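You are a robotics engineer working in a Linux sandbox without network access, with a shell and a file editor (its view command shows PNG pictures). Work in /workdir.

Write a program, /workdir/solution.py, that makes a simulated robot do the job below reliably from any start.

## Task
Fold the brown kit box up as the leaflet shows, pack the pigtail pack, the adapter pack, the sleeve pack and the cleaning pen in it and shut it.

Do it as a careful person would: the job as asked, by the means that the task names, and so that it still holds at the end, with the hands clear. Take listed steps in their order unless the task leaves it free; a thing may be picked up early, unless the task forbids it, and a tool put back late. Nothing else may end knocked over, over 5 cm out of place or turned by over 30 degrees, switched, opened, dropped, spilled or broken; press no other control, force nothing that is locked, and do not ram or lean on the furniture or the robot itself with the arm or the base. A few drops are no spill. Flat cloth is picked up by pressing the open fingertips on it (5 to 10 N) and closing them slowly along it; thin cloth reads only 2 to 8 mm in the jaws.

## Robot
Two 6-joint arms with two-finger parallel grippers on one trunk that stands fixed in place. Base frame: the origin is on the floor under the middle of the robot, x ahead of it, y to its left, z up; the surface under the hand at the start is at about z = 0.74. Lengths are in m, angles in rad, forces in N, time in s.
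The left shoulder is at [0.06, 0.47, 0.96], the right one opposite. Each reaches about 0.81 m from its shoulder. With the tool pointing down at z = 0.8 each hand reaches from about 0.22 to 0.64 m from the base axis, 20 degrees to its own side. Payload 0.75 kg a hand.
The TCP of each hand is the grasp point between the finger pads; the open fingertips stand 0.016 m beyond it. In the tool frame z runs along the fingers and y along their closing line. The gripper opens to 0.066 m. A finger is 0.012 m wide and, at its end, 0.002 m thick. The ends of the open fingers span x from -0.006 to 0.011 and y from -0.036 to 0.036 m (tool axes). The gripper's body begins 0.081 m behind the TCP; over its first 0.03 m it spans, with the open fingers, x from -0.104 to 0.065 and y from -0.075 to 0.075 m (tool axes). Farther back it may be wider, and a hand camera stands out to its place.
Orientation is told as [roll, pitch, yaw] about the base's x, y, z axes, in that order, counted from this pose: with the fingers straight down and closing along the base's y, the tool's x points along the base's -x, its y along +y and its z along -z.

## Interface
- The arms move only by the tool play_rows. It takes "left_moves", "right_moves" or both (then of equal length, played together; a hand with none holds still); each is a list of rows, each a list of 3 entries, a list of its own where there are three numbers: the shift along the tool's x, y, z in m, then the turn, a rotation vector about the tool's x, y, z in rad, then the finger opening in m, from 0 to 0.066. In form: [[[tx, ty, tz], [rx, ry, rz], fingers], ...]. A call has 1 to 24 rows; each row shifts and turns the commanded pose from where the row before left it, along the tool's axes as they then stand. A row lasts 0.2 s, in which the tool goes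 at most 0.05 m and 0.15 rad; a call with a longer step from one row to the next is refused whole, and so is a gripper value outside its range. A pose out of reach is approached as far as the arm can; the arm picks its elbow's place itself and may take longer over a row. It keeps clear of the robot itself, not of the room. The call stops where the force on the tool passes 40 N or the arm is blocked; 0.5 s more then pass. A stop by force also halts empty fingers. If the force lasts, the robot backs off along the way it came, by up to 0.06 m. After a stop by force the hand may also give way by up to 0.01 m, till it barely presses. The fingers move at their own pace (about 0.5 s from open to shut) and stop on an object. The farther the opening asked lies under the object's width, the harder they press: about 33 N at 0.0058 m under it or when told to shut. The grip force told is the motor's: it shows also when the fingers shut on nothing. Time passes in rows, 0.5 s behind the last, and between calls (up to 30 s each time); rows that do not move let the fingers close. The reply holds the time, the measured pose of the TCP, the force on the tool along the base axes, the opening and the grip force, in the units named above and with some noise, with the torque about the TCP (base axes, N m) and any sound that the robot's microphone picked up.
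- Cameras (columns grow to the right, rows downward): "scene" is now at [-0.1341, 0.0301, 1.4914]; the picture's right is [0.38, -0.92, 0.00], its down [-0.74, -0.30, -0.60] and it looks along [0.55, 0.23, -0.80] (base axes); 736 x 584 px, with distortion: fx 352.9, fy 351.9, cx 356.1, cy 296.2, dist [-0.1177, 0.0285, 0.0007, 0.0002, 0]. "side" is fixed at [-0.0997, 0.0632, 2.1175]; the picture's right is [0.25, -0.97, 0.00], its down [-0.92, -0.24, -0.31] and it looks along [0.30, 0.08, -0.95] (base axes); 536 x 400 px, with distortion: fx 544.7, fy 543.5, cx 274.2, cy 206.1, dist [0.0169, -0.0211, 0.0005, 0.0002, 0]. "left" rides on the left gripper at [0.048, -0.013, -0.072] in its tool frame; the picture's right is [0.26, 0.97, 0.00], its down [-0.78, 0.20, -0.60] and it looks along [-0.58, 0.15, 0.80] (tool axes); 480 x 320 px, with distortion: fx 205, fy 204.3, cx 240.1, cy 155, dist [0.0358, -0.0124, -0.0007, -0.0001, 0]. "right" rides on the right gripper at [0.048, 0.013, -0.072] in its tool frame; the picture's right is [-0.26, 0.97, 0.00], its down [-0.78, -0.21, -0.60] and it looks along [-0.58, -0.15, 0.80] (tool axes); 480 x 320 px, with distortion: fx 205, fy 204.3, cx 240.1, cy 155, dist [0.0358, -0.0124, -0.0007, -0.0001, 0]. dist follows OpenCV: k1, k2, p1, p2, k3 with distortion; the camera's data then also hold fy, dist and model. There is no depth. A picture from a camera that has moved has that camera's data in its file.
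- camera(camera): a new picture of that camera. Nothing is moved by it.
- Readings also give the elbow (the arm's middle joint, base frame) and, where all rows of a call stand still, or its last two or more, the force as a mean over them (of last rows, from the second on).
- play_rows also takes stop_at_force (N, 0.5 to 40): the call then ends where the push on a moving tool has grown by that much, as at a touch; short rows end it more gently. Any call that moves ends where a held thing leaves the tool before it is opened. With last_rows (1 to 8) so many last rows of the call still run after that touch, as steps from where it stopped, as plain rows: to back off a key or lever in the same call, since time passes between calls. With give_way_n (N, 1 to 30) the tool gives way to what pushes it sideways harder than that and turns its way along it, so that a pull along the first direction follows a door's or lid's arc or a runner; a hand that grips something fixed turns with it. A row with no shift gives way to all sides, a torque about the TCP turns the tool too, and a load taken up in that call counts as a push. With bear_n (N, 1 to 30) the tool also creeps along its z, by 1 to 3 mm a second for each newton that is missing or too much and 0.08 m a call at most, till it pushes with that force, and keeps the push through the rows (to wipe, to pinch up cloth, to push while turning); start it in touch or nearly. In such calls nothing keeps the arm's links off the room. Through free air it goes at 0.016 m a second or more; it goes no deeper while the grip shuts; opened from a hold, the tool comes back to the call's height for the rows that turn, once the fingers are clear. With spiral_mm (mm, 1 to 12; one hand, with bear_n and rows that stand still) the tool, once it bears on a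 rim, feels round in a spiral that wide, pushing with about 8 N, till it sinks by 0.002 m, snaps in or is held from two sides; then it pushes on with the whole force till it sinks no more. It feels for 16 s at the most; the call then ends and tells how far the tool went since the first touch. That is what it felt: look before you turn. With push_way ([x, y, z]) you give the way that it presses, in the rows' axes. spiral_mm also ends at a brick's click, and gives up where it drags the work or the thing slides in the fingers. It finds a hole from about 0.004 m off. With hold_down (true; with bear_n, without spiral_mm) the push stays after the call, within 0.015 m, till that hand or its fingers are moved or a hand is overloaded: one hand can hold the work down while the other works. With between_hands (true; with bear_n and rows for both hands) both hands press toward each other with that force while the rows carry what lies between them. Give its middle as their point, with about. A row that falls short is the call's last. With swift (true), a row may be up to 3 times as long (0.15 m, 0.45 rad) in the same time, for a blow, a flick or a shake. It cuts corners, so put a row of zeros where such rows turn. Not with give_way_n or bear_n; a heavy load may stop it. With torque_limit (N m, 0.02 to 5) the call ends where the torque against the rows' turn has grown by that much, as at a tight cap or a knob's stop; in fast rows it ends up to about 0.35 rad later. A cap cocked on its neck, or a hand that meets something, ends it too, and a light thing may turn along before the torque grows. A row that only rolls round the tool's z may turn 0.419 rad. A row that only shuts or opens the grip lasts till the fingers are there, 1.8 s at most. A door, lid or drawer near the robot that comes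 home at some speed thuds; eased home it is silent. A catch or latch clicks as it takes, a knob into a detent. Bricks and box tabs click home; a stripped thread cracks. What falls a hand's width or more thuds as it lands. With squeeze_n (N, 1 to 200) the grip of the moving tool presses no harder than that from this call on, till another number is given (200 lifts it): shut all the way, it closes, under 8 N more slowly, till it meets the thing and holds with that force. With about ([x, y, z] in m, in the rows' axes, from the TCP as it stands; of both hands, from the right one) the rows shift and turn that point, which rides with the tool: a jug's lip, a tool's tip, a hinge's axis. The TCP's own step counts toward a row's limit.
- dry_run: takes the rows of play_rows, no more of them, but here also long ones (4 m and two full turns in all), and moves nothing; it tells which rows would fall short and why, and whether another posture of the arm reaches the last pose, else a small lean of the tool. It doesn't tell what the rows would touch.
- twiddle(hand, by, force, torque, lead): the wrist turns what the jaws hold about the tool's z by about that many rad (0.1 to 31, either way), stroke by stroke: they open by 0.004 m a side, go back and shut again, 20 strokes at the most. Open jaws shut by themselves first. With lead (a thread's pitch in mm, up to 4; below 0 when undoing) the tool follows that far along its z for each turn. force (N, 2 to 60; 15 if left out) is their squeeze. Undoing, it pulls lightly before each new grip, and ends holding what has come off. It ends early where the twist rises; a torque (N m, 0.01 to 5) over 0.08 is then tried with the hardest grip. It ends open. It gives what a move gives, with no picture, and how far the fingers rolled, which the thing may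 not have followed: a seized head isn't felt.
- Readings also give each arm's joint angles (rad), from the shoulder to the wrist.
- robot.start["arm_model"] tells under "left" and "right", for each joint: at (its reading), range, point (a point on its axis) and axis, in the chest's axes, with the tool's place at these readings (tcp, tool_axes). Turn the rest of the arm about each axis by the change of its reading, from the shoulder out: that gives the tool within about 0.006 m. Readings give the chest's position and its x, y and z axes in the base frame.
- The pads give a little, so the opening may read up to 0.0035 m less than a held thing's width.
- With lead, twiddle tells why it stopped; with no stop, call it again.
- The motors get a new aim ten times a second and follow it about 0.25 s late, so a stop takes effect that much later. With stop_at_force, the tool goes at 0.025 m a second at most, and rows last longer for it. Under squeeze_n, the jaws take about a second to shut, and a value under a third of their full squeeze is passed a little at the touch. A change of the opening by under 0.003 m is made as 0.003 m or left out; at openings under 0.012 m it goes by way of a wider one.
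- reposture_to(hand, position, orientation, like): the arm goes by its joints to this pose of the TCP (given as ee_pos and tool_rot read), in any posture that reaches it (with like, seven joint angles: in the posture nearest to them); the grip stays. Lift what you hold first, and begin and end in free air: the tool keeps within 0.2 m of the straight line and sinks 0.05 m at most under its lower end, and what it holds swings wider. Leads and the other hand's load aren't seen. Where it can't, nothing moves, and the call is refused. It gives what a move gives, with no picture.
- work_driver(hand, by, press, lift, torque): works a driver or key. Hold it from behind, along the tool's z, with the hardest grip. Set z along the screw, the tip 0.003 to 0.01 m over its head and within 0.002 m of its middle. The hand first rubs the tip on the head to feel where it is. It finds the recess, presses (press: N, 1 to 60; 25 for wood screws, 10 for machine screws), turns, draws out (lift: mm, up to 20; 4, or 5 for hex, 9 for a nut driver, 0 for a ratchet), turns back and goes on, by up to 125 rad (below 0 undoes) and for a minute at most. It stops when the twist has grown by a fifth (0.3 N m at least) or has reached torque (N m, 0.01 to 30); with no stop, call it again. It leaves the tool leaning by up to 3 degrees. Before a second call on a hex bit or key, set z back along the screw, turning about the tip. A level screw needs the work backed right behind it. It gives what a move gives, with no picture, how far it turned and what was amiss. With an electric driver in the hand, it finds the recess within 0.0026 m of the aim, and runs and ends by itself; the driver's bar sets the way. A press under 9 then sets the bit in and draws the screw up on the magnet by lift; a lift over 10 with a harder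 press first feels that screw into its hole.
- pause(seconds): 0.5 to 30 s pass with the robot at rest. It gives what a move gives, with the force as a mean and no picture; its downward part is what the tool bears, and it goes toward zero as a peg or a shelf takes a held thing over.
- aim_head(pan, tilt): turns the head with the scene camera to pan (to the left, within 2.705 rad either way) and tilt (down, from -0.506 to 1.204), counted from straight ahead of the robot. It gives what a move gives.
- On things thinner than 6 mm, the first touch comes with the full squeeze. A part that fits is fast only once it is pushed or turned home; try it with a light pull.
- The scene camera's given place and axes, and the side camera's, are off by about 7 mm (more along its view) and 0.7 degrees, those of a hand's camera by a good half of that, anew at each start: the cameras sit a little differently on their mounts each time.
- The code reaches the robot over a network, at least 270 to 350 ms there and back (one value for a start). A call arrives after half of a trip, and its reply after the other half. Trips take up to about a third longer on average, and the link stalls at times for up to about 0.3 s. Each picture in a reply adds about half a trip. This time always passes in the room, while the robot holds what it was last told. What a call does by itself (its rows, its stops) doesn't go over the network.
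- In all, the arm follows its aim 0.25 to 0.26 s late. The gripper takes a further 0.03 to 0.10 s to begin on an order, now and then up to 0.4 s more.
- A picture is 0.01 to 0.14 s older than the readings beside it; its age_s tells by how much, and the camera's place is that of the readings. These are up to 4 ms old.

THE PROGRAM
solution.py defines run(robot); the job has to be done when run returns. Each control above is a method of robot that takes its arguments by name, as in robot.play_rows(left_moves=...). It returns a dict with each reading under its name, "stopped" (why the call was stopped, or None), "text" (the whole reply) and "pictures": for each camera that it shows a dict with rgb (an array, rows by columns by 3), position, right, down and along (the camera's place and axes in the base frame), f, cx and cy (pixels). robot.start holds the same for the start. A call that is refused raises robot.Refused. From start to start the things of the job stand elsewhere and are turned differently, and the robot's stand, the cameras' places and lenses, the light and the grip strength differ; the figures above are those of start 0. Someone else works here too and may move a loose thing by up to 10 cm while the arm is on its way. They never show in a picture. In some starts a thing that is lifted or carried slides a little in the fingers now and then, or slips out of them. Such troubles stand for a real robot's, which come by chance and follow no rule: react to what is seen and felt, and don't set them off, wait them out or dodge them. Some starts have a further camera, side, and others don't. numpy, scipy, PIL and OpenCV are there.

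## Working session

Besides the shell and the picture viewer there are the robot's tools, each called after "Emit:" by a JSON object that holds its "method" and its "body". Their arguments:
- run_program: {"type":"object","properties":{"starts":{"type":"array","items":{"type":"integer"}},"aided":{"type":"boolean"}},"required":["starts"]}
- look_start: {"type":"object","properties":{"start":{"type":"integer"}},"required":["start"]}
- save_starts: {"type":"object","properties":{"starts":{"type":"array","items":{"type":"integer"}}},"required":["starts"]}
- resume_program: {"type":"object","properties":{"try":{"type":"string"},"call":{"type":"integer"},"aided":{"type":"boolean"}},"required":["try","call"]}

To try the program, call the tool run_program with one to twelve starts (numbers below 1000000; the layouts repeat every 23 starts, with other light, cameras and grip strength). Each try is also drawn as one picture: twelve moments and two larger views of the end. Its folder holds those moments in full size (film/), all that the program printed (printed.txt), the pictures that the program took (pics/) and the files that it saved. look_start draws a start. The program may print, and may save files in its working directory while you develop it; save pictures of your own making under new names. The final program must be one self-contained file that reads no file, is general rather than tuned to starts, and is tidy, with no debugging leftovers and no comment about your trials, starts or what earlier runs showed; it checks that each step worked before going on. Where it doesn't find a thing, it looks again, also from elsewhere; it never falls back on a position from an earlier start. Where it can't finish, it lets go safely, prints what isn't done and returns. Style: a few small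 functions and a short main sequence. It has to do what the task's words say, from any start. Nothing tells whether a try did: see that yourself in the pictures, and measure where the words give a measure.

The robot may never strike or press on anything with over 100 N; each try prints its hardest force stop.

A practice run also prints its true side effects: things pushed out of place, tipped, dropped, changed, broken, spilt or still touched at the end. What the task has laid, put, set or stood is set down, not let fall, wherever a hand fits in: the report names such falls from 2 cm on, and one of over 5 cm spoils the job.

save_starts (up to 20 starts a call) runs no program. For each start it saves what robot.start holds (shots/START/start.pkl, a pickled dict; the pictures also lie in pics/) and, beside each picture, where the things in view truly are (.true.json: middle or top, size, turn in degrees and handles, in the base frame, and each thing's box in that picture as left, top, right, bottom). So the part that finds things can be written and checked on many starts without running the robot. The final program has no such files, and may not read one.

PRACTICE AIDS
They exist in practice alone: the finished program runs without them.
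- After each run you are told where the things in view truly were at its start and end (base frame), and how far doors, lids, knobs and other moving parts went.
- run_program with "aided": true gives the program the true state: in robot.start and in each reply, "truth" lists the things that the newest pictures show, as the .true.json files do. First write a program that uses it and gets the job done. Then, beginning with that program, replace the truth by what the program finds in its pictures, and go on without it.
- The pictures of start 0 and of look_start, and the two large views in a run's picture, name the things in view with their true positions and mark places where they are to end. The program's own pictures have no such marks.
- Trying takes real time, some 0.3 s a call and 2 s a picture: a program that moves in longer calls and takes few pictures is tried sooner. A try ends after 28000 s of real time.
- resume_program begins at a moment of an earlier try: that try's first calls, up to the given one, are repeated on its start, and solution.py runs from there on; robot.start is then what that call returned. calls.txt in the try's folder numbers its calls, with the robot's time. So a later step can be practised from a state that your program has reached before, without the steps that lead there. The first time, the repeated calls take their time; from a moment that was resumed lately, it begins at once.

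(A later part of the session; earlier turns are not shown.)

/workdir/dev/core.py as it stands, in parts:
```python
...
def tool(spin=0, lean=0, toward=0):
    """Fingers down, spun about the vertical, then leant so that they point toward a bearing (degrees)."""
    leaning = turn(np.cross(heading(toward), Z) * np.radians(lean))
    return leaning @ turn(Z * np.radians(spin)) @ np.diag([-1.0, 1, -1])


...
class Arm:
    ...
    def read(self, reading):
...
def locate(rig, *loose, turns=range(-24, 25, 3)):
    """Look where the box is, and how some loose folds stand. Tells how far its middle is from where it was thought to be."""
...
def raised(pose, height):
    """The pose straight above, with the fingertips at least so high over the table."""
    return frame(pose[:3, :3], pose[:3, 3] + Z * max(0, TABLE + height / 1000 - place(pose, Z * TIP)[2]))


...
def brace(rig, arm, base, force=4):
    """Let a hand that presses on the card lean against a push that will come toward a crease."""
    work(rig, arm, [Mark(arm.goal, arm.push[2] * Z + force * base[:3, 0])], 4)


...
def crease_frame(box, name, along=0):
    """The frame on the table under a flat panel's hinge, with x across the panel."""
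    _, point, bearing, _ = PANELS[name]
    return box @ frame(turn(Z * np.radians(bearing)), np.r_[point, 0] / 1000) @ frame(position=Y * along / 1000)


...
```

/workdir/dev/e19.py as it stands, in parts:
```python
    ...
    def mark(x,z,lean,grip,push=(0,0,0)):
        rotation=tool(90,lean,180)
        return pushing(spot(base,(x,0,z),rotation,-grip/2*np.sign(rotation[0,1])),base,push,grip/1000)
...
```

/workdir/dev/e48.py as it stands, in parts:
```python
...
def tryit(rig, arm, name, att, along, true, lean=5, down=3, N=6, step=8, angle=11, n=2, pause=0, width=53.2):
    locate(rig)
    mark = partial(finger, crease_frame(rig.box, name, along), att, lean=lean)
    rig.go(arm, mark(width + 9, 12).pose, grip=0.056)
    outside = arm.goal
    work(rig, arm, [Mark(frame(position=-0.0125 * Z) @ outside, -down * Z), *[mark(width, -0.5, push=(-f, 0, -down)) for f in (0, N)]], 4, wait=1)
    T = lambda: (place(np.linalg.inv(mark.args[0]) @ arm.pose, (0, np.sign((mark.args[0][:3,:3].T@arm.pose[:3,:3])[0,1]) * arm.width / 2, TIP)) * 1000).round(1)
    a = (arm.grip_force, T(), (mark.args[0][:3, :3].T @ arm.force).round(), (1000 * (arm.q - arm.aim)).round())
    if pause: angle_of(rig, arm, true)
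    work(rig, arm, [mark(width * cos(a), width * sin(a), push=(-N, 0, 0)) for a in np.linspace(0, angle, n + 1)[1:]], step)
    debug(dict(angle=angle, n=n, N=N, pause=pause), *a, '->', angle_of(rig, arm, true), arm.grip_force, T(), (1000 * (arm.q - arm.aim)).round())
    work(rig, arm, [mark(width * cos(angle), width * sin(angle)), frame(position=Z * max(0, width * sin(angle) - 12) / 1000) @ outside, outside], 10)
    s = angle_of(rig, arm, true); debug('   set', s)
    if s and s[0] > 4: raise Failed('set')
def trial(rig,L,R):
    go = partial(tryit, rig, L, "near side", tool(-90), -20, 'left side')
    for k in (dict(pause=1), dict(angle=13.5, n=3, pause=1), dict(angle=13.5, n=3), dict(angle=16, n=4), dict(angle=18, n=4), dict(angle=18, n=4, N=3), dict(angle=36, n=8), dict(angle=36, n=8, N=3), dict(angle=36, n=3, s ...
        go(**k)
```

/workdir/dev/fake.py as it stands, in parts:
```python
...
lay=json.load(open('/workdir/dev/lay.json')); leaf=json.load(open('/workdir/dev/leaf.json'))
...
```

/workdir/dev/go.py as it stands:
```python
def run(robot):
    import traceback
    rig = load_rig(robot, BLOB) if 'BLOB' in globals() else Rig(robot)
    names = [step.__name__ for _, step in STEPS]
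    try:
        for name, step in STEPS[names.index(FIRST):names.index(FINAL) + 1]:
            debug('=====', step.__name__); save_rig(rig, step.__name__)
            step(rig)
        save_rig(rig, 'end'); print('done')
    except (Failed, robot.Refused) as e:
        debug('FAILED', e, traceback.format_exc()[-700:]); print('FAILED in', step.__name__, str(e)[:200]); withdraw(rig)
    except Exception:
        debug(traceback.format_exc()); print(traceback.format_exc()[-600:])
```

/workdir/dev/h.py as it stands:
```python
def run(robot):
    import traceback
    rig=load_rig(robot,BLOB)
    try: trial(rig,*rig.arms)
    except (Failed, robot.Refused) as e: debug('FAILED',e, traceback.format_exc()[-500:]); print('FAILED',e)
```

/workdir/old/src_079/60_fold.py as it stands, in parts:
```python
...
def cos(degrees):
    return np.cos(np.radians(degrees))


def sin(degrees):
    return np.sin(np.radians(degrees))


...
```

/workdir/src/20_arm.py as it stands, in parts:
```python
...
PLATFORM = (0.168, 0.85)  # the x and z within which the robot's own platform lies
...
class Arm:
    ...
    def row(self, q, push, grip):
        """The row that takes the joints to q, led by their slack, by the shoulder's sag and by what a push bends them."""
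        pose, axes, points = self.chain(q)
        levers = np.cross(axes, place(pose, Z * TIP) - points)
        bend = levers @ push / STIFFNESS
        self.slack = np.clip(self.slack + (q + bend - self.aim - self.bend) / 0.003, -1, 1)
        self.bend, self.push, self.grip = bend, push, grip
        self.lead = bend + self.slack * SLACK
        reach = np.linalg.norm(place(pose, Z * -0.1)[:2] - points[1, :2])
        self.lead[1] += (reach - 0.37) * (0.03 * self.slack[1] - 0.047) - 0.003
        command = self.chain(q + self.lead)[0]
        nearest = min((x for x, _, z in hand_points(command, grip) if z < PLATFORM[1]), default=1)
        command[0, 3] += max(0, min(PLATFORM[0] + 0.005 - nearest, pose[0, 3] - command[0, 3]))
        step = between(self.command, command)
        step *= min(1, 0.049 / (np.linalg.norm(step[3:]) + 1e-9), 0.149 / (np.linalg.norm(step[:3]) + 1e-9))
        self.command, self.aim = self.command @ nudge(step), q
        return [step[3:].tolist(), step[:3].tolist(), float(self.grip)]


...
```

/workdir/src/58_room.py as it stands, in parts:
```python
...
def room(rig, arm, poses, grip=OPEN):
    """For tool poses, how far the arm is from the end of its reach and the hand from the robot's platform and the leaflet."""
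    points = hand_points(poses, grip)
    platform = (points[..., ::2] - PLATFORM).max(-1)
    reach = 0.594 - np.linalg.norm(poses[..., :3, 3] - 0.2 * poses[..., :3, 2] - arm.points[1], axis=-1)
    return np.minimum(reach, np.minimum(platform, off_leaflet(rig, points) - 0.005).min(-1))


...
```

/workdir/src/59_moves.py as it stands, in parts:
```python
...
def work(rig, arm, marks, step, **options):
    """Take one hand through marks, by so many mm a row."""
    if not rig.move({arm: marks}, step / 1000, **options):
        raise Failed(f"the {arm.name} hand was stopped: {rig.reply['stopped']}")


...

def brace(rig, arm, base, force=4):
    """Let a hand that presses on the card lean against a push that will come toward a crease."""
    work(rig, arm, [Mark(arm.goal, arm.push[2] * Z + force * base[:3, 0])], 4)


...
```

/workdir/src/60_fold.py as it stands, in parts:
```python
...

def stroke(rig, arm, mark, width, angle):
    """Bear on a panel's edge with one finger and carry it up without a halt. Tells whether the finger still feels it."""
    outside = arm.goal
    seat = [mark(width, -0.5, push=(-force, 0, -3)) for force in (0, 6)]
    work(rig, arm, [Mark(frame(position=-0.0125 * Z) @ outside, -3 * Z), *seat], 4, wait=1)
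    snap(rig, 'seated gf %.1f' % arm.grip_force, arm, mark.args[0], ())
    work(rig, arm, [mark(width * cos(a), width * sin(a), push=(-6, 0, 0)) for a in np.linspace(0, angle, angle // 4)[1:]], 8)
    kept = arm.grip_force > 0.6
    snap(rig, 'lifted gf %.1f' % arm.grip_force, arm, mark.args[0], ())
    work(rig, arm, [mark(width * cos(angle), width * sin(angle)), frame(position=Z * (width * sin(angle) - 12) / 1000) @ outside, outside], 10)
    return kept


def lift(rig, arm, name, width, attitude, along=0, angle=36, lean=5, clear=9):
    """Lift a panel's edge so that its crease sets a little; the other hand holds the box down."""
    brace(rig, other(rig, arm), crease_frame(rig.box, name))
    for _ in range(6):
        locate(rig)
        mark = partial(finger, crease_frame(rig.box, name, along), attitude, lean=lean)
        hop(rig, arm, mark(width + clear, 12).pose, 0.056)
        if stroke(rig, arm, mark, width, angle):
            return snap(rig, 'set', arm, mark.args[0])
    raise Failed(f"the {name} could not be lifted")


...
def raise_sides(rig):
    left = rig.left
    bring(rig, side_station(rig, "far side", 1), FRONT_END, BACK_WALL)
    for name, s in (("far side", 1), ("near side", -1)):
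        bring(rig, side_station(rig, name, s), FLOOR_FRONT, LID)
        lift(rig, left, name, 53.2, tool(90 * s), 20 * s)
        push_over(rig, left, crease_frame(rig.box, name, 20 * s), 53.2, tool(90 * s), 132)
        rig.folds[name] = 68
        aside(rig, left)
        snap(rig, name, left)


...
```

```bash
cd /workdir; grep -v "^located" runs/096*/log.txt | tr -d "'" | cut -c1-200 | head -24
```

```text
{angle: 11, n: 2, N: 6, pause: 1} 5.8 [53.8 -1.   0.2] [12. -3.  6.] [ -3.  -4.   3.   4.  -1. -17.] -> [7.4] 4.9 [52.8 -1.7  6.6] [ -6.   9.   4.   8. -11. -15.]
   set [0.3]
{angle: 13.5, n: 3, N: 6, pause: 1} 5.3 [53.1 -0.2  0.5] [11. -4.  4.] [ -3.  -5.   4.   3.  -7. -16.] -> [-0.0] 0.0 [39.2 -0.9 14.4] [-29.  -2.  -7.  -8. -14.   1.]
   set [-0.0]
{angle: 13.5, n: 3, N: 6, pause: 0} 6.3 [53.2  0.2 -0.2] [15. -7.  6.] [ -3.  -1.  -0.   5.  -3. -15.] -> [9.3] 4.9 [51.9 -0.5  8.2] [ -5.  13.  -1.  10. -11. -19.]
   set [0.2]
{angle: 16, n: 4, N: 6, pause: 0} 6.1 [53.1  0.4  0.2] [12. -5.  6.] [ -2.  -2.  -1.   4.  -2. -17.] -> [11.4] 4.5 [51.9 -0.4 10.2] [ -4.  13.   1.  10. -14. -17.]
   set [0.0]
{angle: 18, n: 4, N: 6, pause: 0} 4.5 [52.2  0.2  0.1] [11. -4.  2.] [ -4.  -4.   3.   3.  -9. -15.] -> [-0.0] 0.1 [35.5  0.7 18.4] [-31.   1. -14.  -5. -20.   1.]
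   set [-0.0]
{angle: 18, n: 4, N: 3, pause: 0} 4.0 [53.3  0.9  0.1] [ 8. -2.  8.] [  0.  -2.  -1.   5.  -3. -18.] -> [0.3] 0.1 [42.8 -0.9 16.3] [-18.   3.  -6.  -3. -12.  -1.]
   set [0.3]
{angle: 36, n: 8, N: 6, pause: 0} 5.5 [50.3  0.4  0. ] [10. -4.  4.] [ -7.  -3.   1.   0. -15. -22.] -> [0.0] 0.0 [29.1 -1.  31.9] [-31.   1.  -5.  -5. -31.  -3.]
   set [0.0]
{angle: 36, n: 8, N: 3, pause: 0} 4.0 [53.5  0.2 -0.2] [ 7. -2.  6.] [ -1.  -2.   2.   4.  -5. -17.] -> [-0.0] 0.2 [36.  -0.3 31.3] [-15.   1.  -2.  -0. -18.  -3.]
   set [-0.0]
{angle: 36, n: 3, N: 6, pause: 0} 5.8 [52.3  0.6 -0. ] [10. -1.  6.] [ -5.  -3.   2.  10. -11. -30.] -> [-0.0] 0.1 [29.6 -0.1 33.3] [-27.  -1.  -9.  -4. -24.   1.]
   set [-0.0]
{angle: 36, n: 20, N: 6, pause: 0} 5.8 [50.9 -0.4  0.2] [14. -6. 10.] [ -7.  -4.   3.  -1. -13. -21.] -> [0.0] 0.1 [29.  -1.  32.8] [-31.  -2.  -6.   1. -32.  -7.]
   set [0.0]
```

```bash
cd /workdir; python3 - <<'E'
s=open('dev/e48.py').read()
s=s[:s.index("def trial")]+'''def trial(rig,L,R):
    go = partial(tryit, rig, L, "near side", tool(-90), 25, 'left side')
    brace(rig, R, crease_frame(rig.box, "near side"), 8)
    rig.go(L, raised(L.goal, 30))
    for k in (dict(angle=18, n=4), dict(angle=18, n=4, N=9), dict(angle=18, n=4, N=12), dict(angle=18, n=4, N=15), dict(angle=18, n=4, N=9, lean=4),dict(angle=36, n=8, N=12)):
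        go(**k)
'''
s=s.replace("s[0] > 4","s[0] > 8")
open('dev/e48.py','w').write(s)
E
./mk.py dev/e48.py 093 285.0
```

```text
093_start0 ['158 283.6 s play_rows']
```

Emit:
{"method": "resume_program", "body": {"try": "093_start0", "call": 158, "aided": true}}

```text
start 0: the program ran to its end; ended at 346 s after 44 calls; force stops 0; side effects: kit box is still touched; picture: runs/097_start0/film.png
truly, at the start (base frame, m): brown kit box middle [0.378, 0.22, 0.741], turned -21.0 degrees; pigtail pack middle [0.481, -0.012, 0.75], turned -12.0 degrees; brown kit box inside top [0.379, 0.221, 0.743], turned -21.0 degrees; adapter pack middle [0.443, -0.103, 0.751], turned 118.0 degrees; sleeve pack middle [0.244, -0.035, 0.749], turned -13.0 degrees; cleaning pen middle [0.29, -0.108, 0.749], turned 3.0 degrees; brown kit box inner wall middle [0.315, 0.054, 0.741], turned to -0.0 degrees (shut 90.0, open 0.0); brown kit box front wall middle [0.336, 0.109, 0.741], turned to -0.0 degrees (shut 90.0, open 0.0); brown kit box wall top middle [0.325, 0.081, 0.741], turned to -0.0 degrees (shut 90.0, open 0.0); brown kit box left front ear middle [0.226, 0.152, 0.741], turned to -0.0 degrees (shut 90.0, open 0.0); brown kit box left side middle [0.268, 0.262, 0.741], turned to 0.0 degrees (shut 90.0, open 0.0); brown kit box right front ear middle [0.446, 0.068, 0.741], turned to -0.0 degrees (shut 90.0, open 0.0); brown kit box right side middle [0.488, 0.177, 0.741], turned to 0.0 degrees (shut 90.0, open 0.0); brown kit box back wall middle [0.42, 0.33, 0.741], turned to -0.0 degrees (shut 90.0, open 0.0); brown kit box left back ear middle [0.31, 0.371, 0.741], turned to 0.0 degrees (shut 90.0, open 0.0); brown kit box right back ear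 middle [0.53, 0.287, 0.741], turned to 0.0 degrees (shut 90.0, open 0.0)
truly, at the end (base frame, m): brown kit box middle [0.394, 0.199, 0.741], turned -2.0 degrees; pigtail pack middle [0.393, -0.155, 0.75], turned -44.0 degrees; brown kit box inside top [0.395, 0.201, 0.743], turned -2.0 degrees; adapter pack middle [0.443, -0.103, 0.751], turned 118.0 degrees; sleeve pack middle [0.531, -0.109, 0.749], turned -89.0 degrees; cleaning pen middle [0.29, -0.108, 0.749], turned 3.0 degrees; brown kit box left side middle [0.281, 0.203, 0.756], turned to 33.2 degrees (shut 90.0, open 0.0); brown kit box front wall middle [0.39, 0.081, 0.742], turned to 0.1 degrees (shut 90.0, open 0.0); brown kit box wall top middle [0.389, 0.051, 0.742], turned to -0.0 degrees (shut 90.0, open 0.0); brown kit box inner wall middle [0.388, 0.022, 0.742], turned to 0.0 degrees (shut 90.0, open 0.0); brown kit box left front ear middle [0.277, 0.086, 0.756], turned to 0.0 degrees (shut 90.0, open 0.0); brown kit box right front ear middle [0.492, 0.078, 0.766], turned to 0.0 degrees (shut 90.0, open 0.0); brown kit box right side middle [0.496, 0.196, 0.766], turned to 67.8 degrees (shut 90.0, open 0.0); brown kit box left back ear middle [0.285, 0.321, 0.756], turned to 0.0 degrees (shut 90.0, open 0.0); brown kit box back wall middle [0.399, 0.317, 0.741], turned to -0.0 degrees (shut 90.0, open 0.0); brown kit box right back ear middle [0.5, 0.313, 0.766], turned to 0.0 degrees (shut 90.0, open 0.0)
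truly, parts that move: brown kit box inner wall turns from 90 (shut) to 0 (open) degrees: -0 at the start, -0 to -0 on the way, 0 at the end; brown kit box front wall turns from 90 (shut) to 0 (open) degrees: -0 at the start, -0 to 0.1 on the way, 0.1 at the end; brown kit box wall top turns from 90 (shut) to 0 (open) degrees: -0 at the start, -0 to -0 on the way, -0 at the end; brown kit box left front ear turns from 90 (shut) to 0 (open) degrees: -0 at the start, -0 to -0 on the way, 0 at the end; brown kit box left side turns from 90 (shut) to 0 (open) degrees: 0 at the start, 0 to 68.9 on the way, 33.2 at the end; brown kit box right front ear turns from 90 (shut) to 0 (open) degrees: -0 at the start, -0 to -0 on the way, 0 at the end; brown kit box right side turns from 90 (shut) to 0 (open) degrees: 0 at the start, 0 to 67.9 on the way, 67.8 at the end; brown kit box back wall turns from 90 (shut) to 0 (open) degrees: -0 at the start, -0 to -0 on the way, -0 at the end
FAILED set
```

```bash
cd /workdir; cat runs/097*/log.txt | tr -d "'" | cut -c1-200 | head -24
```

```text
located [0.394 0.193] 0.1 {} [291, 291] [0.388 0.199 1] Rs=68
{angle: 18, n: 4, N: 6, pause: 0} 6.4 [55.1  0.3 -0.3] [12. -2.  6.] [  4.  -0.  -1.  -1.   3. -11.] -> [15.2] 5.2 [53.8  0.1 13.5] [ 4.  6.  4.  5. -8. -7.]
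   set [0.4]
located [0.392 0.193] -0.1 {} [290, 290] [0.388 0.200 0]
{angle: 18, n: 4, N: 9, pause: 0} 8.4 [53.8 -0.2 -0.3] [17. -5.  2.] [ -2.  -1.   1.   3.  -3. -16.] -> [14.4] 7.1 [52.7 -0.2 12.3] [  1.   9.   5.   1. -15.  -4.]
   set [1.1]
located [0.392 0.194] -0.2 {} [284, 284] [0.387 0.200 0]
{angle: 18, n: 4, N: 12, pause: 0} 11.0 [54.1 -0.6 -0.5] [21. -4. -1.] [ -3.  -2.   3.   4.  -7. -26.] -> [16.4] 8.9 [52.4 -0.9 13. ] [ -2.   5.   8.   4. -17.  -9.]
   set [1.9]
located [0.392 0.194] -0.5 {} [289, 289] [0.388 0.200 0]
{angle: 18, n: 4, N: 15, pause: 0} 12.7 [53.4  1.1 -0.7] [23. -3.  1.] [ -4.   1.  -1.   8.  -9. -25.] -> [17.5] 9.4 [45.3 -2.7 13.4] [-21.   5.   5.   2. -25. -25.]
   set [3.8]
located [0.4   0.192] -2.6 {} [288, 288] [0.395 0.199 -2] Ls=4
{angle: 18, n: 4, N: 9, pause: 0} 8.3 [54.2  0.5 -0.3] [16. -1.  1.] [ -1.  -2.   1.   4.  -7. -24.] -> [19.0] 6.9 [51.6  0.  13.5] [ -3.   6.   4.   7. -15. -10.]
   set [5.3]
located [0.399 0.193] -2.7 {} [270, 270] [0.395 0.199 -2]
{angle: 36, n: 8, N: 12, pause: 0} 10.7 [53.2 -0.  -0.3] [19. -2.  0.] [ -4.  -1.   0.   3.  -6. -23.] -> [68.9] 2.4 [22.  -0.5 36.9] [-47.  -9. -13.   1. -28. -10.]
   set [33.2]
FAILED set Traceback (most recent call last):
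  File "solution.py", line 1619, in run
    try: trial(rig,*rig.arms)
         ~~~~~^^^^^^^^^^^^^^^
  File "solution.py", line 1642, in trial
    go(**k)
```

```bash
cd /workdir; python3 - <<'E'
s=open('src/58_room.py').read()
s=s.replace('''    platform = (points[..., ::2] - PLATFORM).max(-1)
''','''    sunk = 0 if grip else 0.06  # shut fingers are there to press, and for that the command lies lower
    platform = (points[..., ::2] - PLATFORM - (0, sunk)).max(-1)
''')
open('src/58_room.py','w').write(s)
s=open('src/20_arm.py').read()
s=s.replace("pose[0, 3] - command[0, 3]))","pose[0, 3] - command[0, 3] + 0.01))")
open('src/20_arm.py','w').write(s)
s=open('src/60_fold.py').read()
s=s.replace("def stroke(rig, arm, mark, width, angle):","def stroke(rig, arm, mark, width, angle, force):")
s=s.replace("seat = [mark(width, -0.5, push=(-force, 0, -3)) for force in (0, 6)]","seat = [mark(width, -0.5, push=(-part * force, 0, -3)) for part in (0, 1)]")
s=s.replace("""    work(rig, arm, [mark(width * cos(a), width * sin(a), push=(-6, 0, 0)) for a in np.linspace(0, angle, angle // 4)[1:]], 8)
""","""    arc = np.linspace(0, angle, angle // 4)[1:]
    work(rig, arm, [mark(width * cos(a), width * sin(a), push=(-np.interp(a, (22, 36), (force, 6)), 0, 0)) for a in arc], 8)
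""")
s=s.replace("    for _ in range(6):\n        locate(rig)","    for force in (9.2, 11, 12, 12, 14, 14):\n        locate(rig)")
s=s.replace("stroke(rig, arm, mark, width, angle):\n            return","stroke(rig, arm, mark, width, angle, force):\n            return")
s=s.replace("lift(rig, left, name, 53.2, tool(90 * s), 20 * s)","lift(rig, left, name, 53.2, tool(90 * s), -20 * s)")
open('src/60_fold.py','w').write(s)
s=open('src/59_moves.py').read()
s=s.replace("def brace(rig, arm, base, force=4):","def brace(rig, arm, base, force=7):")
open('src/59_moves.py','w').write(s)
E
grep -n "def side_station" -A3 src/60_fold.py; python3 - <<'E'
import json
L=json.load(open('/workdir/dev/lay.json'))
print(str(L)[:300])
E
./mk.py; (timeout 570 python3 dev/fake.py $(seq 0 22) 2>&1 | cut -c1-200)
```

```text
68:def side_station(rig, name, s):
69-    edge = finger(crease_frame(np.eye(4), name, 20 * s), tool(90 * s), 61, 0).pose
70-    return station(rig, 0.372 - 0.027 * s, 0.195, (rig.left, edge, 0.056), FLOOR_FRONT.on(rig))
71-
{'0': {'brown kit box': [0.378, 0.22, -21.0], 'pigtail pack': [0.481, -0.012, -12.0], 'adapter pack': [0.443, -0.103, 118.0], 'sleeve pack': [0.244, -0.035, -13.0], 'cleaning pen': [0.29, -0.108, 3.0]}, '1': {'brown kit box': [0.419, 0.138, -15.0], 'pigtail pack': [0.556, -0.209, 132.0], 'adapter pa
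layout 0 about 744 s pigR sleR adaR cleR sleR adaR pigR (11 s)
layout 1 about 679 s adaR cleR sleR pigR (6 s)
layout 2 about 680 s cleR sleR adaR pigR (6 s)
layout 3 about 679 s cleR sleR adaR pigR (6 s)
FAILED raising the sides the left hand does not reach the box
layout 4 about 84 s adaR (2 s)
layout 5 about 681 s cleR pigR adaR sleR (6 s)
layout 6 about 739 s adaR sleR draw-pig pigR cleR sleR adaR (10 s)
layout 7 about 693 s cleR sleR pigR cleR adaR (8 s)
layout 8 about 673 s adaR cleR pigR sleR (6 s)
layout 9 about 680 s adaR cleR pigR sleR (6 s)
layout 10 about 720 s cleR draw-ada adaL pigR cleR sleR (8 s)
layout 11 about 671 s adaR cleR pigR sleR (6 s)
layout 12 about 678 s pigR adaR cleR sleR (6 s)
layout 13 about 754 s draw-pig draw-pig pigR cleR cleR pigR sleR adaR (12 s)
layout 14 about 678 s pigR sleR adaR cleR (6 s)
layout 15 about 716 s cleR draw-pig pigR sleR adaR cleR (8 s)
layout 16 about 686 s cleR pigR adaR sleR (6 s)
layout 17 about 733 s adaR cleR cleR adaR sleR pigR (10 s)
layout 18 about 726 s adaR sleR sleR pigR adaR cleR (9 s)
layout 19 about 682 s adaR cleR pigR sleR (6 s)
layout 20 about 731 s adaR cleR sleR adaR cleR pigR (10 s)
layout 21 about 683 s pigR adaR cleR sleR (6 s)
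layout 22 about 739 s draw-pig pigR adaR sleR adaR pigR cleR (9 s)
```

```bash
cd /workdir; ls runs | tail -3; grep -n "force" src/60_fold.py | head -20; python3 -c "
import json
L=json.load(open('dev/lay.json')); F=json.load(open('dev/leaf.json'))
for k in L: print(k, L[k]['brown kit box'], F.get(k))
print(L['4'])"
```

```text
095_start0
096_start0
097_start0
17:def stroke(rig, arm, mark, width, angle, force):
20:    seat = [mark(width, -0.5, push=(-part * force, 0, -3)) for part in (0, 1)]
22:    snap(rig, 'seated gf %.1f' % arm.grip_force, arm, mark.args[0], ())
24:    work(rig, arm, [mark(width * cos(a), width * sin(a), push=(-np.interp(a, (22, 36), (force, 6)), 0, 0)) for a in arc], 8)
25:    kept = arm.grip_force > 0.6
26:    snap(rig, 'lifted gf %.1f' % arm.grip_force, arm, mark.args[0], ())
34:    for force in (9.2, 11, 12, 12, 14, 14):
38:        if stroke(rig, arm, mark, width, angle, force):
47:    def under(a, force=3):
50:        push = -force * sin(a) - np.interp(a, (30, 60), (6, 0)) * (force > 0), 0, force * cos(a) * (a > 10)
56:    snap(rig, 'folded gf %.1f' % arm.grip_force, arm, base)
0 [0.378, 0.22, -21.0] [0.59, 0.139, 0.015]
1 [0.419, 0.138, -15.0] [0.691, 0.172, -0.06]
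2 [0.36, 0.152, 7.0] [0.642, 0.12, 0.33]
3 [0.367, 0.068, 31.0] [0.688, 0.154, -0.18]
4 [0.272, 0.097, 32.0] [0.38, 0.345, 0.96]
5 [0.323, 0.05, -24.0] [0.609, -0.008, 0.18]
6 [0.318, 0.203, 25.0] [0.609, 0.221, -0.18]
7 [0.398, 0.134, 4.0] [0.65, 0.24, -0.12]
8 [0.283, 0.143, 4.0] [0.595, 0.09, -0.225]
9 [0.345, 0.05, 16.0] [0.587, 0.128, 0.105]
10 [0.395, 0.222, 4.0] [0.684, 0.21, 0.015]
11 [0.401, 0.119, -13.0] [0.66, 0.18, 0]
12 [0.375, 0.16, 11.0] [0.53, 0.15, 0.06]
13 [0.249, 0.192, -2.0] [0.559, 0.124, 0.015]
14 [0.359, 0.162, 22.0] [0.564, 0.229, 0.135]
15 [0.378, 0.188, 29.0] [0.62, 0.217, 0.075]
16 [0.315, 0.001, 33.0] [0.56, 0.12, 0.1]
17 [0.394, 0.193, 7.0] [0.6, 0.25, 0.1]
18 [0.326, 0.26, -12.0] [0.597, 0.274, 0.345]
19 [0.372, 0.156, 9.0] [0.658, 0.267, -0.075]
20 [0.302, 0.184, 17.0] [0.545, 0.266, -0.15]
21 [0.351, 0.104, 30.0] [0.549, 0.21, 0.18]
22 [0.314, 0.131, -14.0] [0.545, 0.349, -0.015]
{'brown kit box': [0.272, 0.097, 32.0], 'pigtail pack': [0.601, 0.156, 158.0], 'adapter pack': [0.544, -0.006, 178.0], 'sleeve pack': [0.568, -0.161, 116.0], 'cleaning pen': [0.45, -0.175, -73.0]}
```

```bash
cd /workdir; cat runs/092*/pics/$(ls runs/092*/pics | grep scene.json | tail -1); ls dev; df -h /workdir | tail -1; grep -l "looks.pkl" dev/*.py
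```

```text
{"position": [-0.1298, 0.0077, 1.4898], "right": [0.1003, -0.995, 0.0], "down": [-0.8084, -0.0815, -0.5829], "along": [0.58, 0.0585, -0.8125], "f": 370.7, "cx": 356.1, "cy": 296.2, "fy": 369.7, "dist": [-0.1177, 0.0285, 0.0007, 0.0002, 0], "model": "radial", "age_s": 0.086}a.png
ajar7.pkl
b.png
core.py
cp.sh
creased7.pkl
e1.py
e10.py
e11.py
e12.py
e13.py
e14.py
e15.py
e16.py
e17.py
e18.py
e19.py
e2.py
e20.py
e21.py
e22.py
e23.py
e24.py
e25.py
e26.py
e27.py
e28.py
e29.py
e3.py
e30.py
e31.py
e32.py
e33.py
e34.py
e35.py
e36.py
e37.py
e38.py
e4.py
e40.py
e41.py
e42.py
e43.py
e44.py
e45.py
e46.py
e47.py
e48.py
e5.py
e6.py
e7.py
e8.py
e9.py
ears7.pkl
fake.py
fits7.pkl
fk.py
geo.py
go.py
grip.py
h.py
held7.pkl
it.py
k.py
l
lay.json
lay.py
layouts.png
leaf.json
left7.pkl
lf.py
lf2.py
lib0.py
lidheld7.pkl
m.py
moves.py
mv.py
near7.pkl
ov.py
ov0.png
ov1.png
packed7.pkl
peek.py
pinned7.pkl
raised7.pkl
reach.py
rig7.pkl
right7.pkl
rolled7.pkl
sheet.py
sides7.pkl
t.py
tail.sh
tray7.pkl
u.py
v.py
wings7.pkl
x.py
y.py
/dev/vda        252G  3.0G   79G   4% /
dev/core.py
```

Emit:
{"method": "run_program", "body": {"starts": [23,36,29], "aided": true}}

```text
start 23: the program ran to its end; ended at 1054 s after 582 calls; force stops 0; side effects: none; picture: runs/098_start23/film.png
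truly, at the start (base frame, m): brown kit box middle [0.378, 0.22, 0.741], turned -21.0 degrees; pigtail pack middle [0.481, -0.012, 0.75], turned -12.0 degrees; brown kit box inside top [0.379, 0.221, 0.743], turned -21.0 degrees; adapter pack middle [0.443, -0.103, 0.751], turned 118.0 degrees; sleeve pack middle [0.244, -0.035, 0.749], turned -13.0 degrees; cleaning pen middle [0.29, -0.108, 0.749], turned 3.0 degrees; brown kit box back wall middle [0.42, 0.33, 0.741], turned to -0.0 degrees (shut 90.0, open 0.0); brown kit box right back ear middle [0.53, 0.287, 0.741], turned to 0.0 degrees (shut 90.0, open 0.0); brown kit box lid middle [0.461, 0.436, 0.741], turned to 0.0 degrees (shut 90.0, open 0.0); brown kit box left back ear middle [0.31, 0.371, 0.741], turned to 0.0 degrees (shut 90.0, open 0.0); brown kit box right lid wing middle [0.562, 0.4, 0.741], turned to 0.0 degrees (shut 90.0, open 0.0); brown kit box right side middle [0.488, 0.177, 0.741], turned to 0.0 degrees (shut 90.0, open 0.0); brown kit box left lid wing middle [0.361, 0.477, 0.741], turned to 0.0 degrees (shut 90.0, open 0.0); brown kit box left side middle [0.268, 0.262, 0.741], turned to 0.0 degrees (shut 90.0, open 0.0); brown kit box lid flap middle [0.499, 0.537, 0.741], turned to 0.0 degrees (shut 90.0, open 0.0); brown kit box inner wall middle [0.315, 0.054, 0.741], turned to -0.0 degrees (shut 90.0, open 0.0)
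truly, at the end (base frame, m): brown kit box middle [0.351, -0.013, 0.741], turned 14.0 degrees; pigtail pack middle [0.318, -0.046, 0.753], turned -78.0 degrees; brown kit box inside top [0.351, -0.012, 0.743], turned 14.0 degrees; adapter pack middle [0.302, 0.031, 0.754], turned 104.0 degrees; sleeve pack middle [0.397, -0.035, 0.752], turned -77.0 degrees; cleaning pen middle [0.356, 0.011, 0.752], turned -76.0 degrees; brown kit box lid flap middle [0.308, 0.157, 0.928], turned to 62.0 degrees (shut 90.0, open 0.0); brown kit box lid middle [0.31, 0.149, 0.829], turned to 69.5 degrees (shut 90.0, open 0.0); brown kit box left lid wing middle [0.207, 0.121, 0.834], turned to 10.4 degrees (shut 90.0, open 0.0); brown kit box right lid wing middle [0.396, 0.152, 0.838], turned to 98.4 degrees (shut 90.0, open 0.0); brown kit box left front ear middle [0.312, -0.114, 0.768], turned to 89.6 degrees (shut 90.0, open 0.0); brown kit box wall top middle [0.373, -0.099, 0.794], turned to 90.9 degrees (shut 90.0, open 0.0); brown kit box front wall middle [0.374, -0.103, 0.768], turned to 89.5 degrees (shut 90.0, open 0.0); brown kit box inner wall middle [0.372, -0.096, 0.768], turned to 88.3 degrees (shut 90.0, open 0.0); brown kit box back wall middle [0.322, 0.101, 0.744], turned to 4.7 degrees (shut 90.0, open 0.0); brown kit box left back ear middle [0.269, 0.057, 0.768], turned to 90.0 degrees (shut 90.0, open 0.0)
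truly, parts that move: brown kit box back wall turns from 90 (shut) to 0 (open) degrees: -0 at the start, -0.2 to 4.7 on the way, 4.7 at the end; brown kit box right back ear turns from 90 (shut) to 0 (open) degrees: 0 at the start, 0 to 172 on the way, 95.7 at the end; brown kit box lid turns from 90 (shut) to 0 (open) degrees: 0 at the start, 0 to 126.3 on the way, 69.5 at the end; brown kit box left back ear turns from 90 (shut) to 0 (open) degrees: 0 at the start, 0 to 169.5 on the way, 90 at the end; brown kit box right lid wing turns from 90 (shut) to 0 (open) degrees: 0 at the start, 0 to 172 on the way, 98.4 at the end; brown kit box right side turns from 90 (shut) to 0 (open) degrees: 0 at the start, 0 to 125.7 on the way, 89.3 at the end; brown kit box left lid wing turns from 90 (shut) to 0 (open) degrees: 0 at the start, 0 to 26.2 on the way, 10.4 at the end; brown kit box left side turns from 90 (shut) to 0 (open) degrees: 0 at the start, 0 to 133.3 on the way, 89.3 at the end
FAILED in shut the left hand does not reach [ 0.273 -0.034  0.884]

start 36: the program ran to its end; ended at 190 s after 102 calls; force stops 0; side effects: none; picture: runs/098_start36/film.png
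truly, at the start (base frame, m): brown kit box middle [0.249, 0.192, 0.741], turned -2.0 degrees; pigtail pack middle [0.479, 0.066, 0.75], turned 141.0 degrees; brown kit box inside top [0.249, 0.194, 0.743], turned -2.0 degrees; adapter pack middle [0.409, -0.168, 0.751], turned 13.0 degrees; sleeve pack middle [0.269, -0.157, 0.749], turned -69.0 degrees; cleaning pen middle [0.368, -0.037, 0.749], turned -175.0 degrees; brown kit box right back ear middle [0.372, 0.305, 0.741], turned to 0.0 degrees (shut 90.0, open 0.0); brown kit box right side middle [0.367, 0.187, 0.741], turned to 0.0 degrees (shut 90.0, open 0.0); brown kit box right lid wing middle [0.367, 0.422, 0.741], turned to 0.0 degrees (shut 90.0, open 0.0); brown kit box back wall middle [0.254, 0.31, 0.741], turned to -0.0 degrees (shut 90.0, open 0.0); brown kit box right front ear middle [0.362, 0.07, 0.741], turned to -0.0 degrees (shut 90.0, open 0.0); brown kit box inner wall middle [0.242, 0.015, 0.741], turned to -0.0 degrees (shut 90.0, open 0.0); leaflet middle [0.667, 0.137, 0.873], turned -91.0 degrees; brown kit box wall top middle [0.243, 0.044, 0.741], turned to -0.0 degrees (shut 90.0, open 0.0); brown kit box lid middle [0.259, 0.423, 0.741], turned to 0.0 degrees (shut 90.0, open 0.0); brown kit box front wall middle [0.244, 0.074, 0.741], turned to -0.0 degrees (shut 90.0, open 0.0)
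truly, at the end (base frame, m): brown kit box middle [0.249, 0.192, 0.742], turned -2.0 degrees; pigtail pack middle [0.511, -0.132, 0.75], turned 135.0 degrees; brown kit box inside top [0.249, 0.194, 0.743], turned -2.0 degrees; adapter pack middle [0.409, -0.168, 0.751], turned 13.0 degrees; sleeve pack middle [0.269, -0.157, 0.749], turned -69.0 degrees; cleaning pen middle [0.356, -0.106, 0.749], turned -180.0 degrees; brown kit box back wall middle [0.254, 0.31, 0.741], turned to 0.0 degrees (shut 90.0, open 0.0); brown kit box lid middle [0.259, 0.423, 0.741], turned to 0.0 degrees (shut 90.0, open 0.0); brown kit box left back ear middle [0.136, 0.314, 0.742], turned to 0.0 degrees (shut 90.0, open 0.0); brown kit box right back ear middle [0.372, 0.305, 0.742], turned to 0.0 degrees (shut 90.0, open 0.0); brown kit box left lid wing middle [0.151, 0.431, 0.741], turned to 0.0 degrees (shut 90.0, open 0.0); brown kit box right lid wing middle [0.367, 0.422, 0.741], turned to 0.0 degrees (shut 90.0, open 0.0); brown kit box lid flap middle [0.264, 0.531, 0.741], turned to -0.0 degrees (shut 90.0, open 0.0); brown kit box left side middle [0.131, 0.197, 0.742], turned to -0.0 degrees (shut 90.0, open 0.0); brown kit box right side middle [0.367, 0.187, 0.742], turned to -0.0 degrees (shut 90.0, open 0.0); brown kit box front wall middle [0.244, 0.074, 0.742], turned to -0.0 degrees (shut 90.0, open 0.0)
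truly, parts that move: brown kit box right back ear turns from 90 (shut) to 0 (open) degrees: 0 at the start, 0 to 0 on the way, 0 at the end; brown kit box right side turns from 90 (shut) to 0 (open) degrees: 0 at the start, 0 to 0 on the way, -0 at the end; brown kit box right lid wing turns from 90 (shut) to 0 (open) degrees: 0 at the start, 0 to 0 on the way, 0 at the end; brown kit box back wall turns from 90 (shut) to 0 (open) degrees: -0 at the start, -0 to -0 on the way, 0 at the end; brown kit box right front ear turns from 90 (shut) to 0 (open) degrees: -0 at the start, -0 to -0 on the way, 0 at the end; brown kit box inner wall turns from 90 (shut) to 0 (open) degrees: -0 at the start, -0 to -0 on the way, 0 at the end; brown kit box wall top turns from 90 (shut) to 0 (open) degrees: -0 at the start, -0 to -0 on the way, -0 at the end; brown kit box lid turns from 90 (shut) to 0 (open) degrees: 0 at the start, 0 to 0 on the way, 0 at the end
FAILED in raise_sides the right hand was stopped: None

start 29: the program ran to its end; ended at 575 s after 325 calls; force stops 0; side effects: none; picture: runs/098_start29/film.png
truly, at the start (base frame, m): brown kit box middle [0.318, 0.203, 0.741], turned 25.0 degrees; pigtail pack middle [0.599, -0.069, 0.75], turned 142.0 degrees; brown kit box inside top [0.317, 0.205, 0.743], turned 25.0 degrees; adapter pack middle [0.494, -0.012, 0.751], turned 74.0 degrees; sleeve pack middle [0.241, -0.071, 0.749], turned 107.0 degrees; cleaning pen middle [0.378, -0.127, 0.749], turned 47.0 degrees; brown kit box front wall middle [0.368, 0.096, 0.741], turned to -0.0 degrees (shut 90.0, open 0.0); brown kit box inner wall middle [0.393, 0.043, 0.741], turned to -0.0 degrees (shut 90.0, open 0.0); brown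 kit box left side middle [0.211, 0.153, 0.741], turned to 0.0 degrees (shut 90.0, open 0.0); brown kit box left front ear middle [0.261, 0.047, 0.741], turned to -0.0 degrees (shut 90.0, open 0.0); brown kit box wall top middle [0.381, 0.069, 0.741], turned to -0.0 degrees (shut 90.0, open 0.0); brown kit box right side middle [0.425, 0.254, 0.741], turned to 0.0 degrees (shut 90.0, open 0.0); brown kit box right front ear middle [0.475, 0.147, 0.741], turned to -0.0 degrees (shut 90.0, open 0.0); brown kit box back wall middle [0.268, 0.31, 0.741], turned to -0.0 degrees (shut 90.0, open 0.0); brown kit box left back ear middle [0.161, 0.26, 0.741], turned to 0.0 degrees (shut 90.0, open 0.0); brown kit box right back ear middle [0.375, 0.36, 0.741], turned to 0.0 degrees (shut 90.0, open 0.0)
truly, at the end (base frame, m): brown kit box middle [0.348, 0.185, 0.742], turned -1.0 degrees; pigtail pack middle [0.599, -0.069, 0.75], turned 142.0 degrees; brown kit box inside top [0.348, 0.186, 0.743], turned -1.0 degrees; adapter pack middle [0.44, -0.179, 0.751], turned 88.0 degrees; sleeve pack middle [0.276, -0.137, 0.749], turned 89.0 degrees; cleaning pen middle [0.378, -0.127, 0.749], turned 47.0 degrees; brown kit box left back ear middle [0.274, 0.273, 0.777], turned to 92.7 degrees (shut 90.0, open 0.0); brown kit box left lid wing middle [0.244, 0.421, 0.742], turned to 0.1 degrees (shut 90.0, open 0.0); brown kit box right back ear middle [0.424, 0.269, 0.777], turned to 94.9 degrees (shut 90.0, open 0.0); brown kit box back wall middle [0.35, 0.303, 0.741], turned to -0.0 degrees (shut 90.0, open 0.0); brown kit box lid middle [0.351, 0.416, 0.741], turned to -0.0 degrees (shut 90.0, open 0.0); brown kit box left side middle [0.246, 0.186, 0.766], turned to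 66.6 degrees (shut 90.0, open 0.0); brown kit box lid flap middle [0.353, 0.524, 0.742], turned to 0.1 degrees (shut 90.0, open 0.0); brown kit box right lid wing middle [0.459, 0.418, 0.742], turned to 0.1 degrees (shut 90.0, open 0.0); brown kit box right side middle [0.45, 0.183, 0.766], turned to 67.0 degrees (shut 90.0, open 0.0); brown kit box left front ear middle [0.268, 0.084, 0.776], turned to 63.0 degrees (shut 90.0, open 0.0)
truly, parts that move: brown kit box front wall turns from 90 (shut) to 0 (open) degrees: -0 at the start, -0.3 to 11.1 on the way, 0 at the end; brown kit box inner wall turns from 90 (shut) to 0 (open) degrees: -0 at the start, -0 to 13.5 on the way, 0.1 at the end; brown kit box left side turns from 90 (shut) to 0 (open) degrees: 0 at the start, 0 to 133.4 on the way, 66.6 at the end; brown kit box left front ear turns from 90 (shut) to 0 (open) degrees: -0 at the start, -0 to 117.7 on the way, 63 at the end; brown kit box wall top turns from 90 (shut) to 0 (open) degrees: -0 at the start, -0.1 to 14.2 on the way, -0.1 at the end; brown kit box right side turns from 90 (shut) to 0 (open) degrees: 0 at the start, 0 to 126.1 on the way, 67 at the end; brown kit box right front ear turns from 90 (shut) to 0 (open) degrees: -0 at the start, -0 to 94.7 on the way, 48.8 at the end; brown kit box back wall turns from 90 (shut) to 0 (open) degrees: -0 at the start, -0.2 to 0.1 on the way, -0 at the end
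FAILED in lock_front the front wall could not be lifted
```

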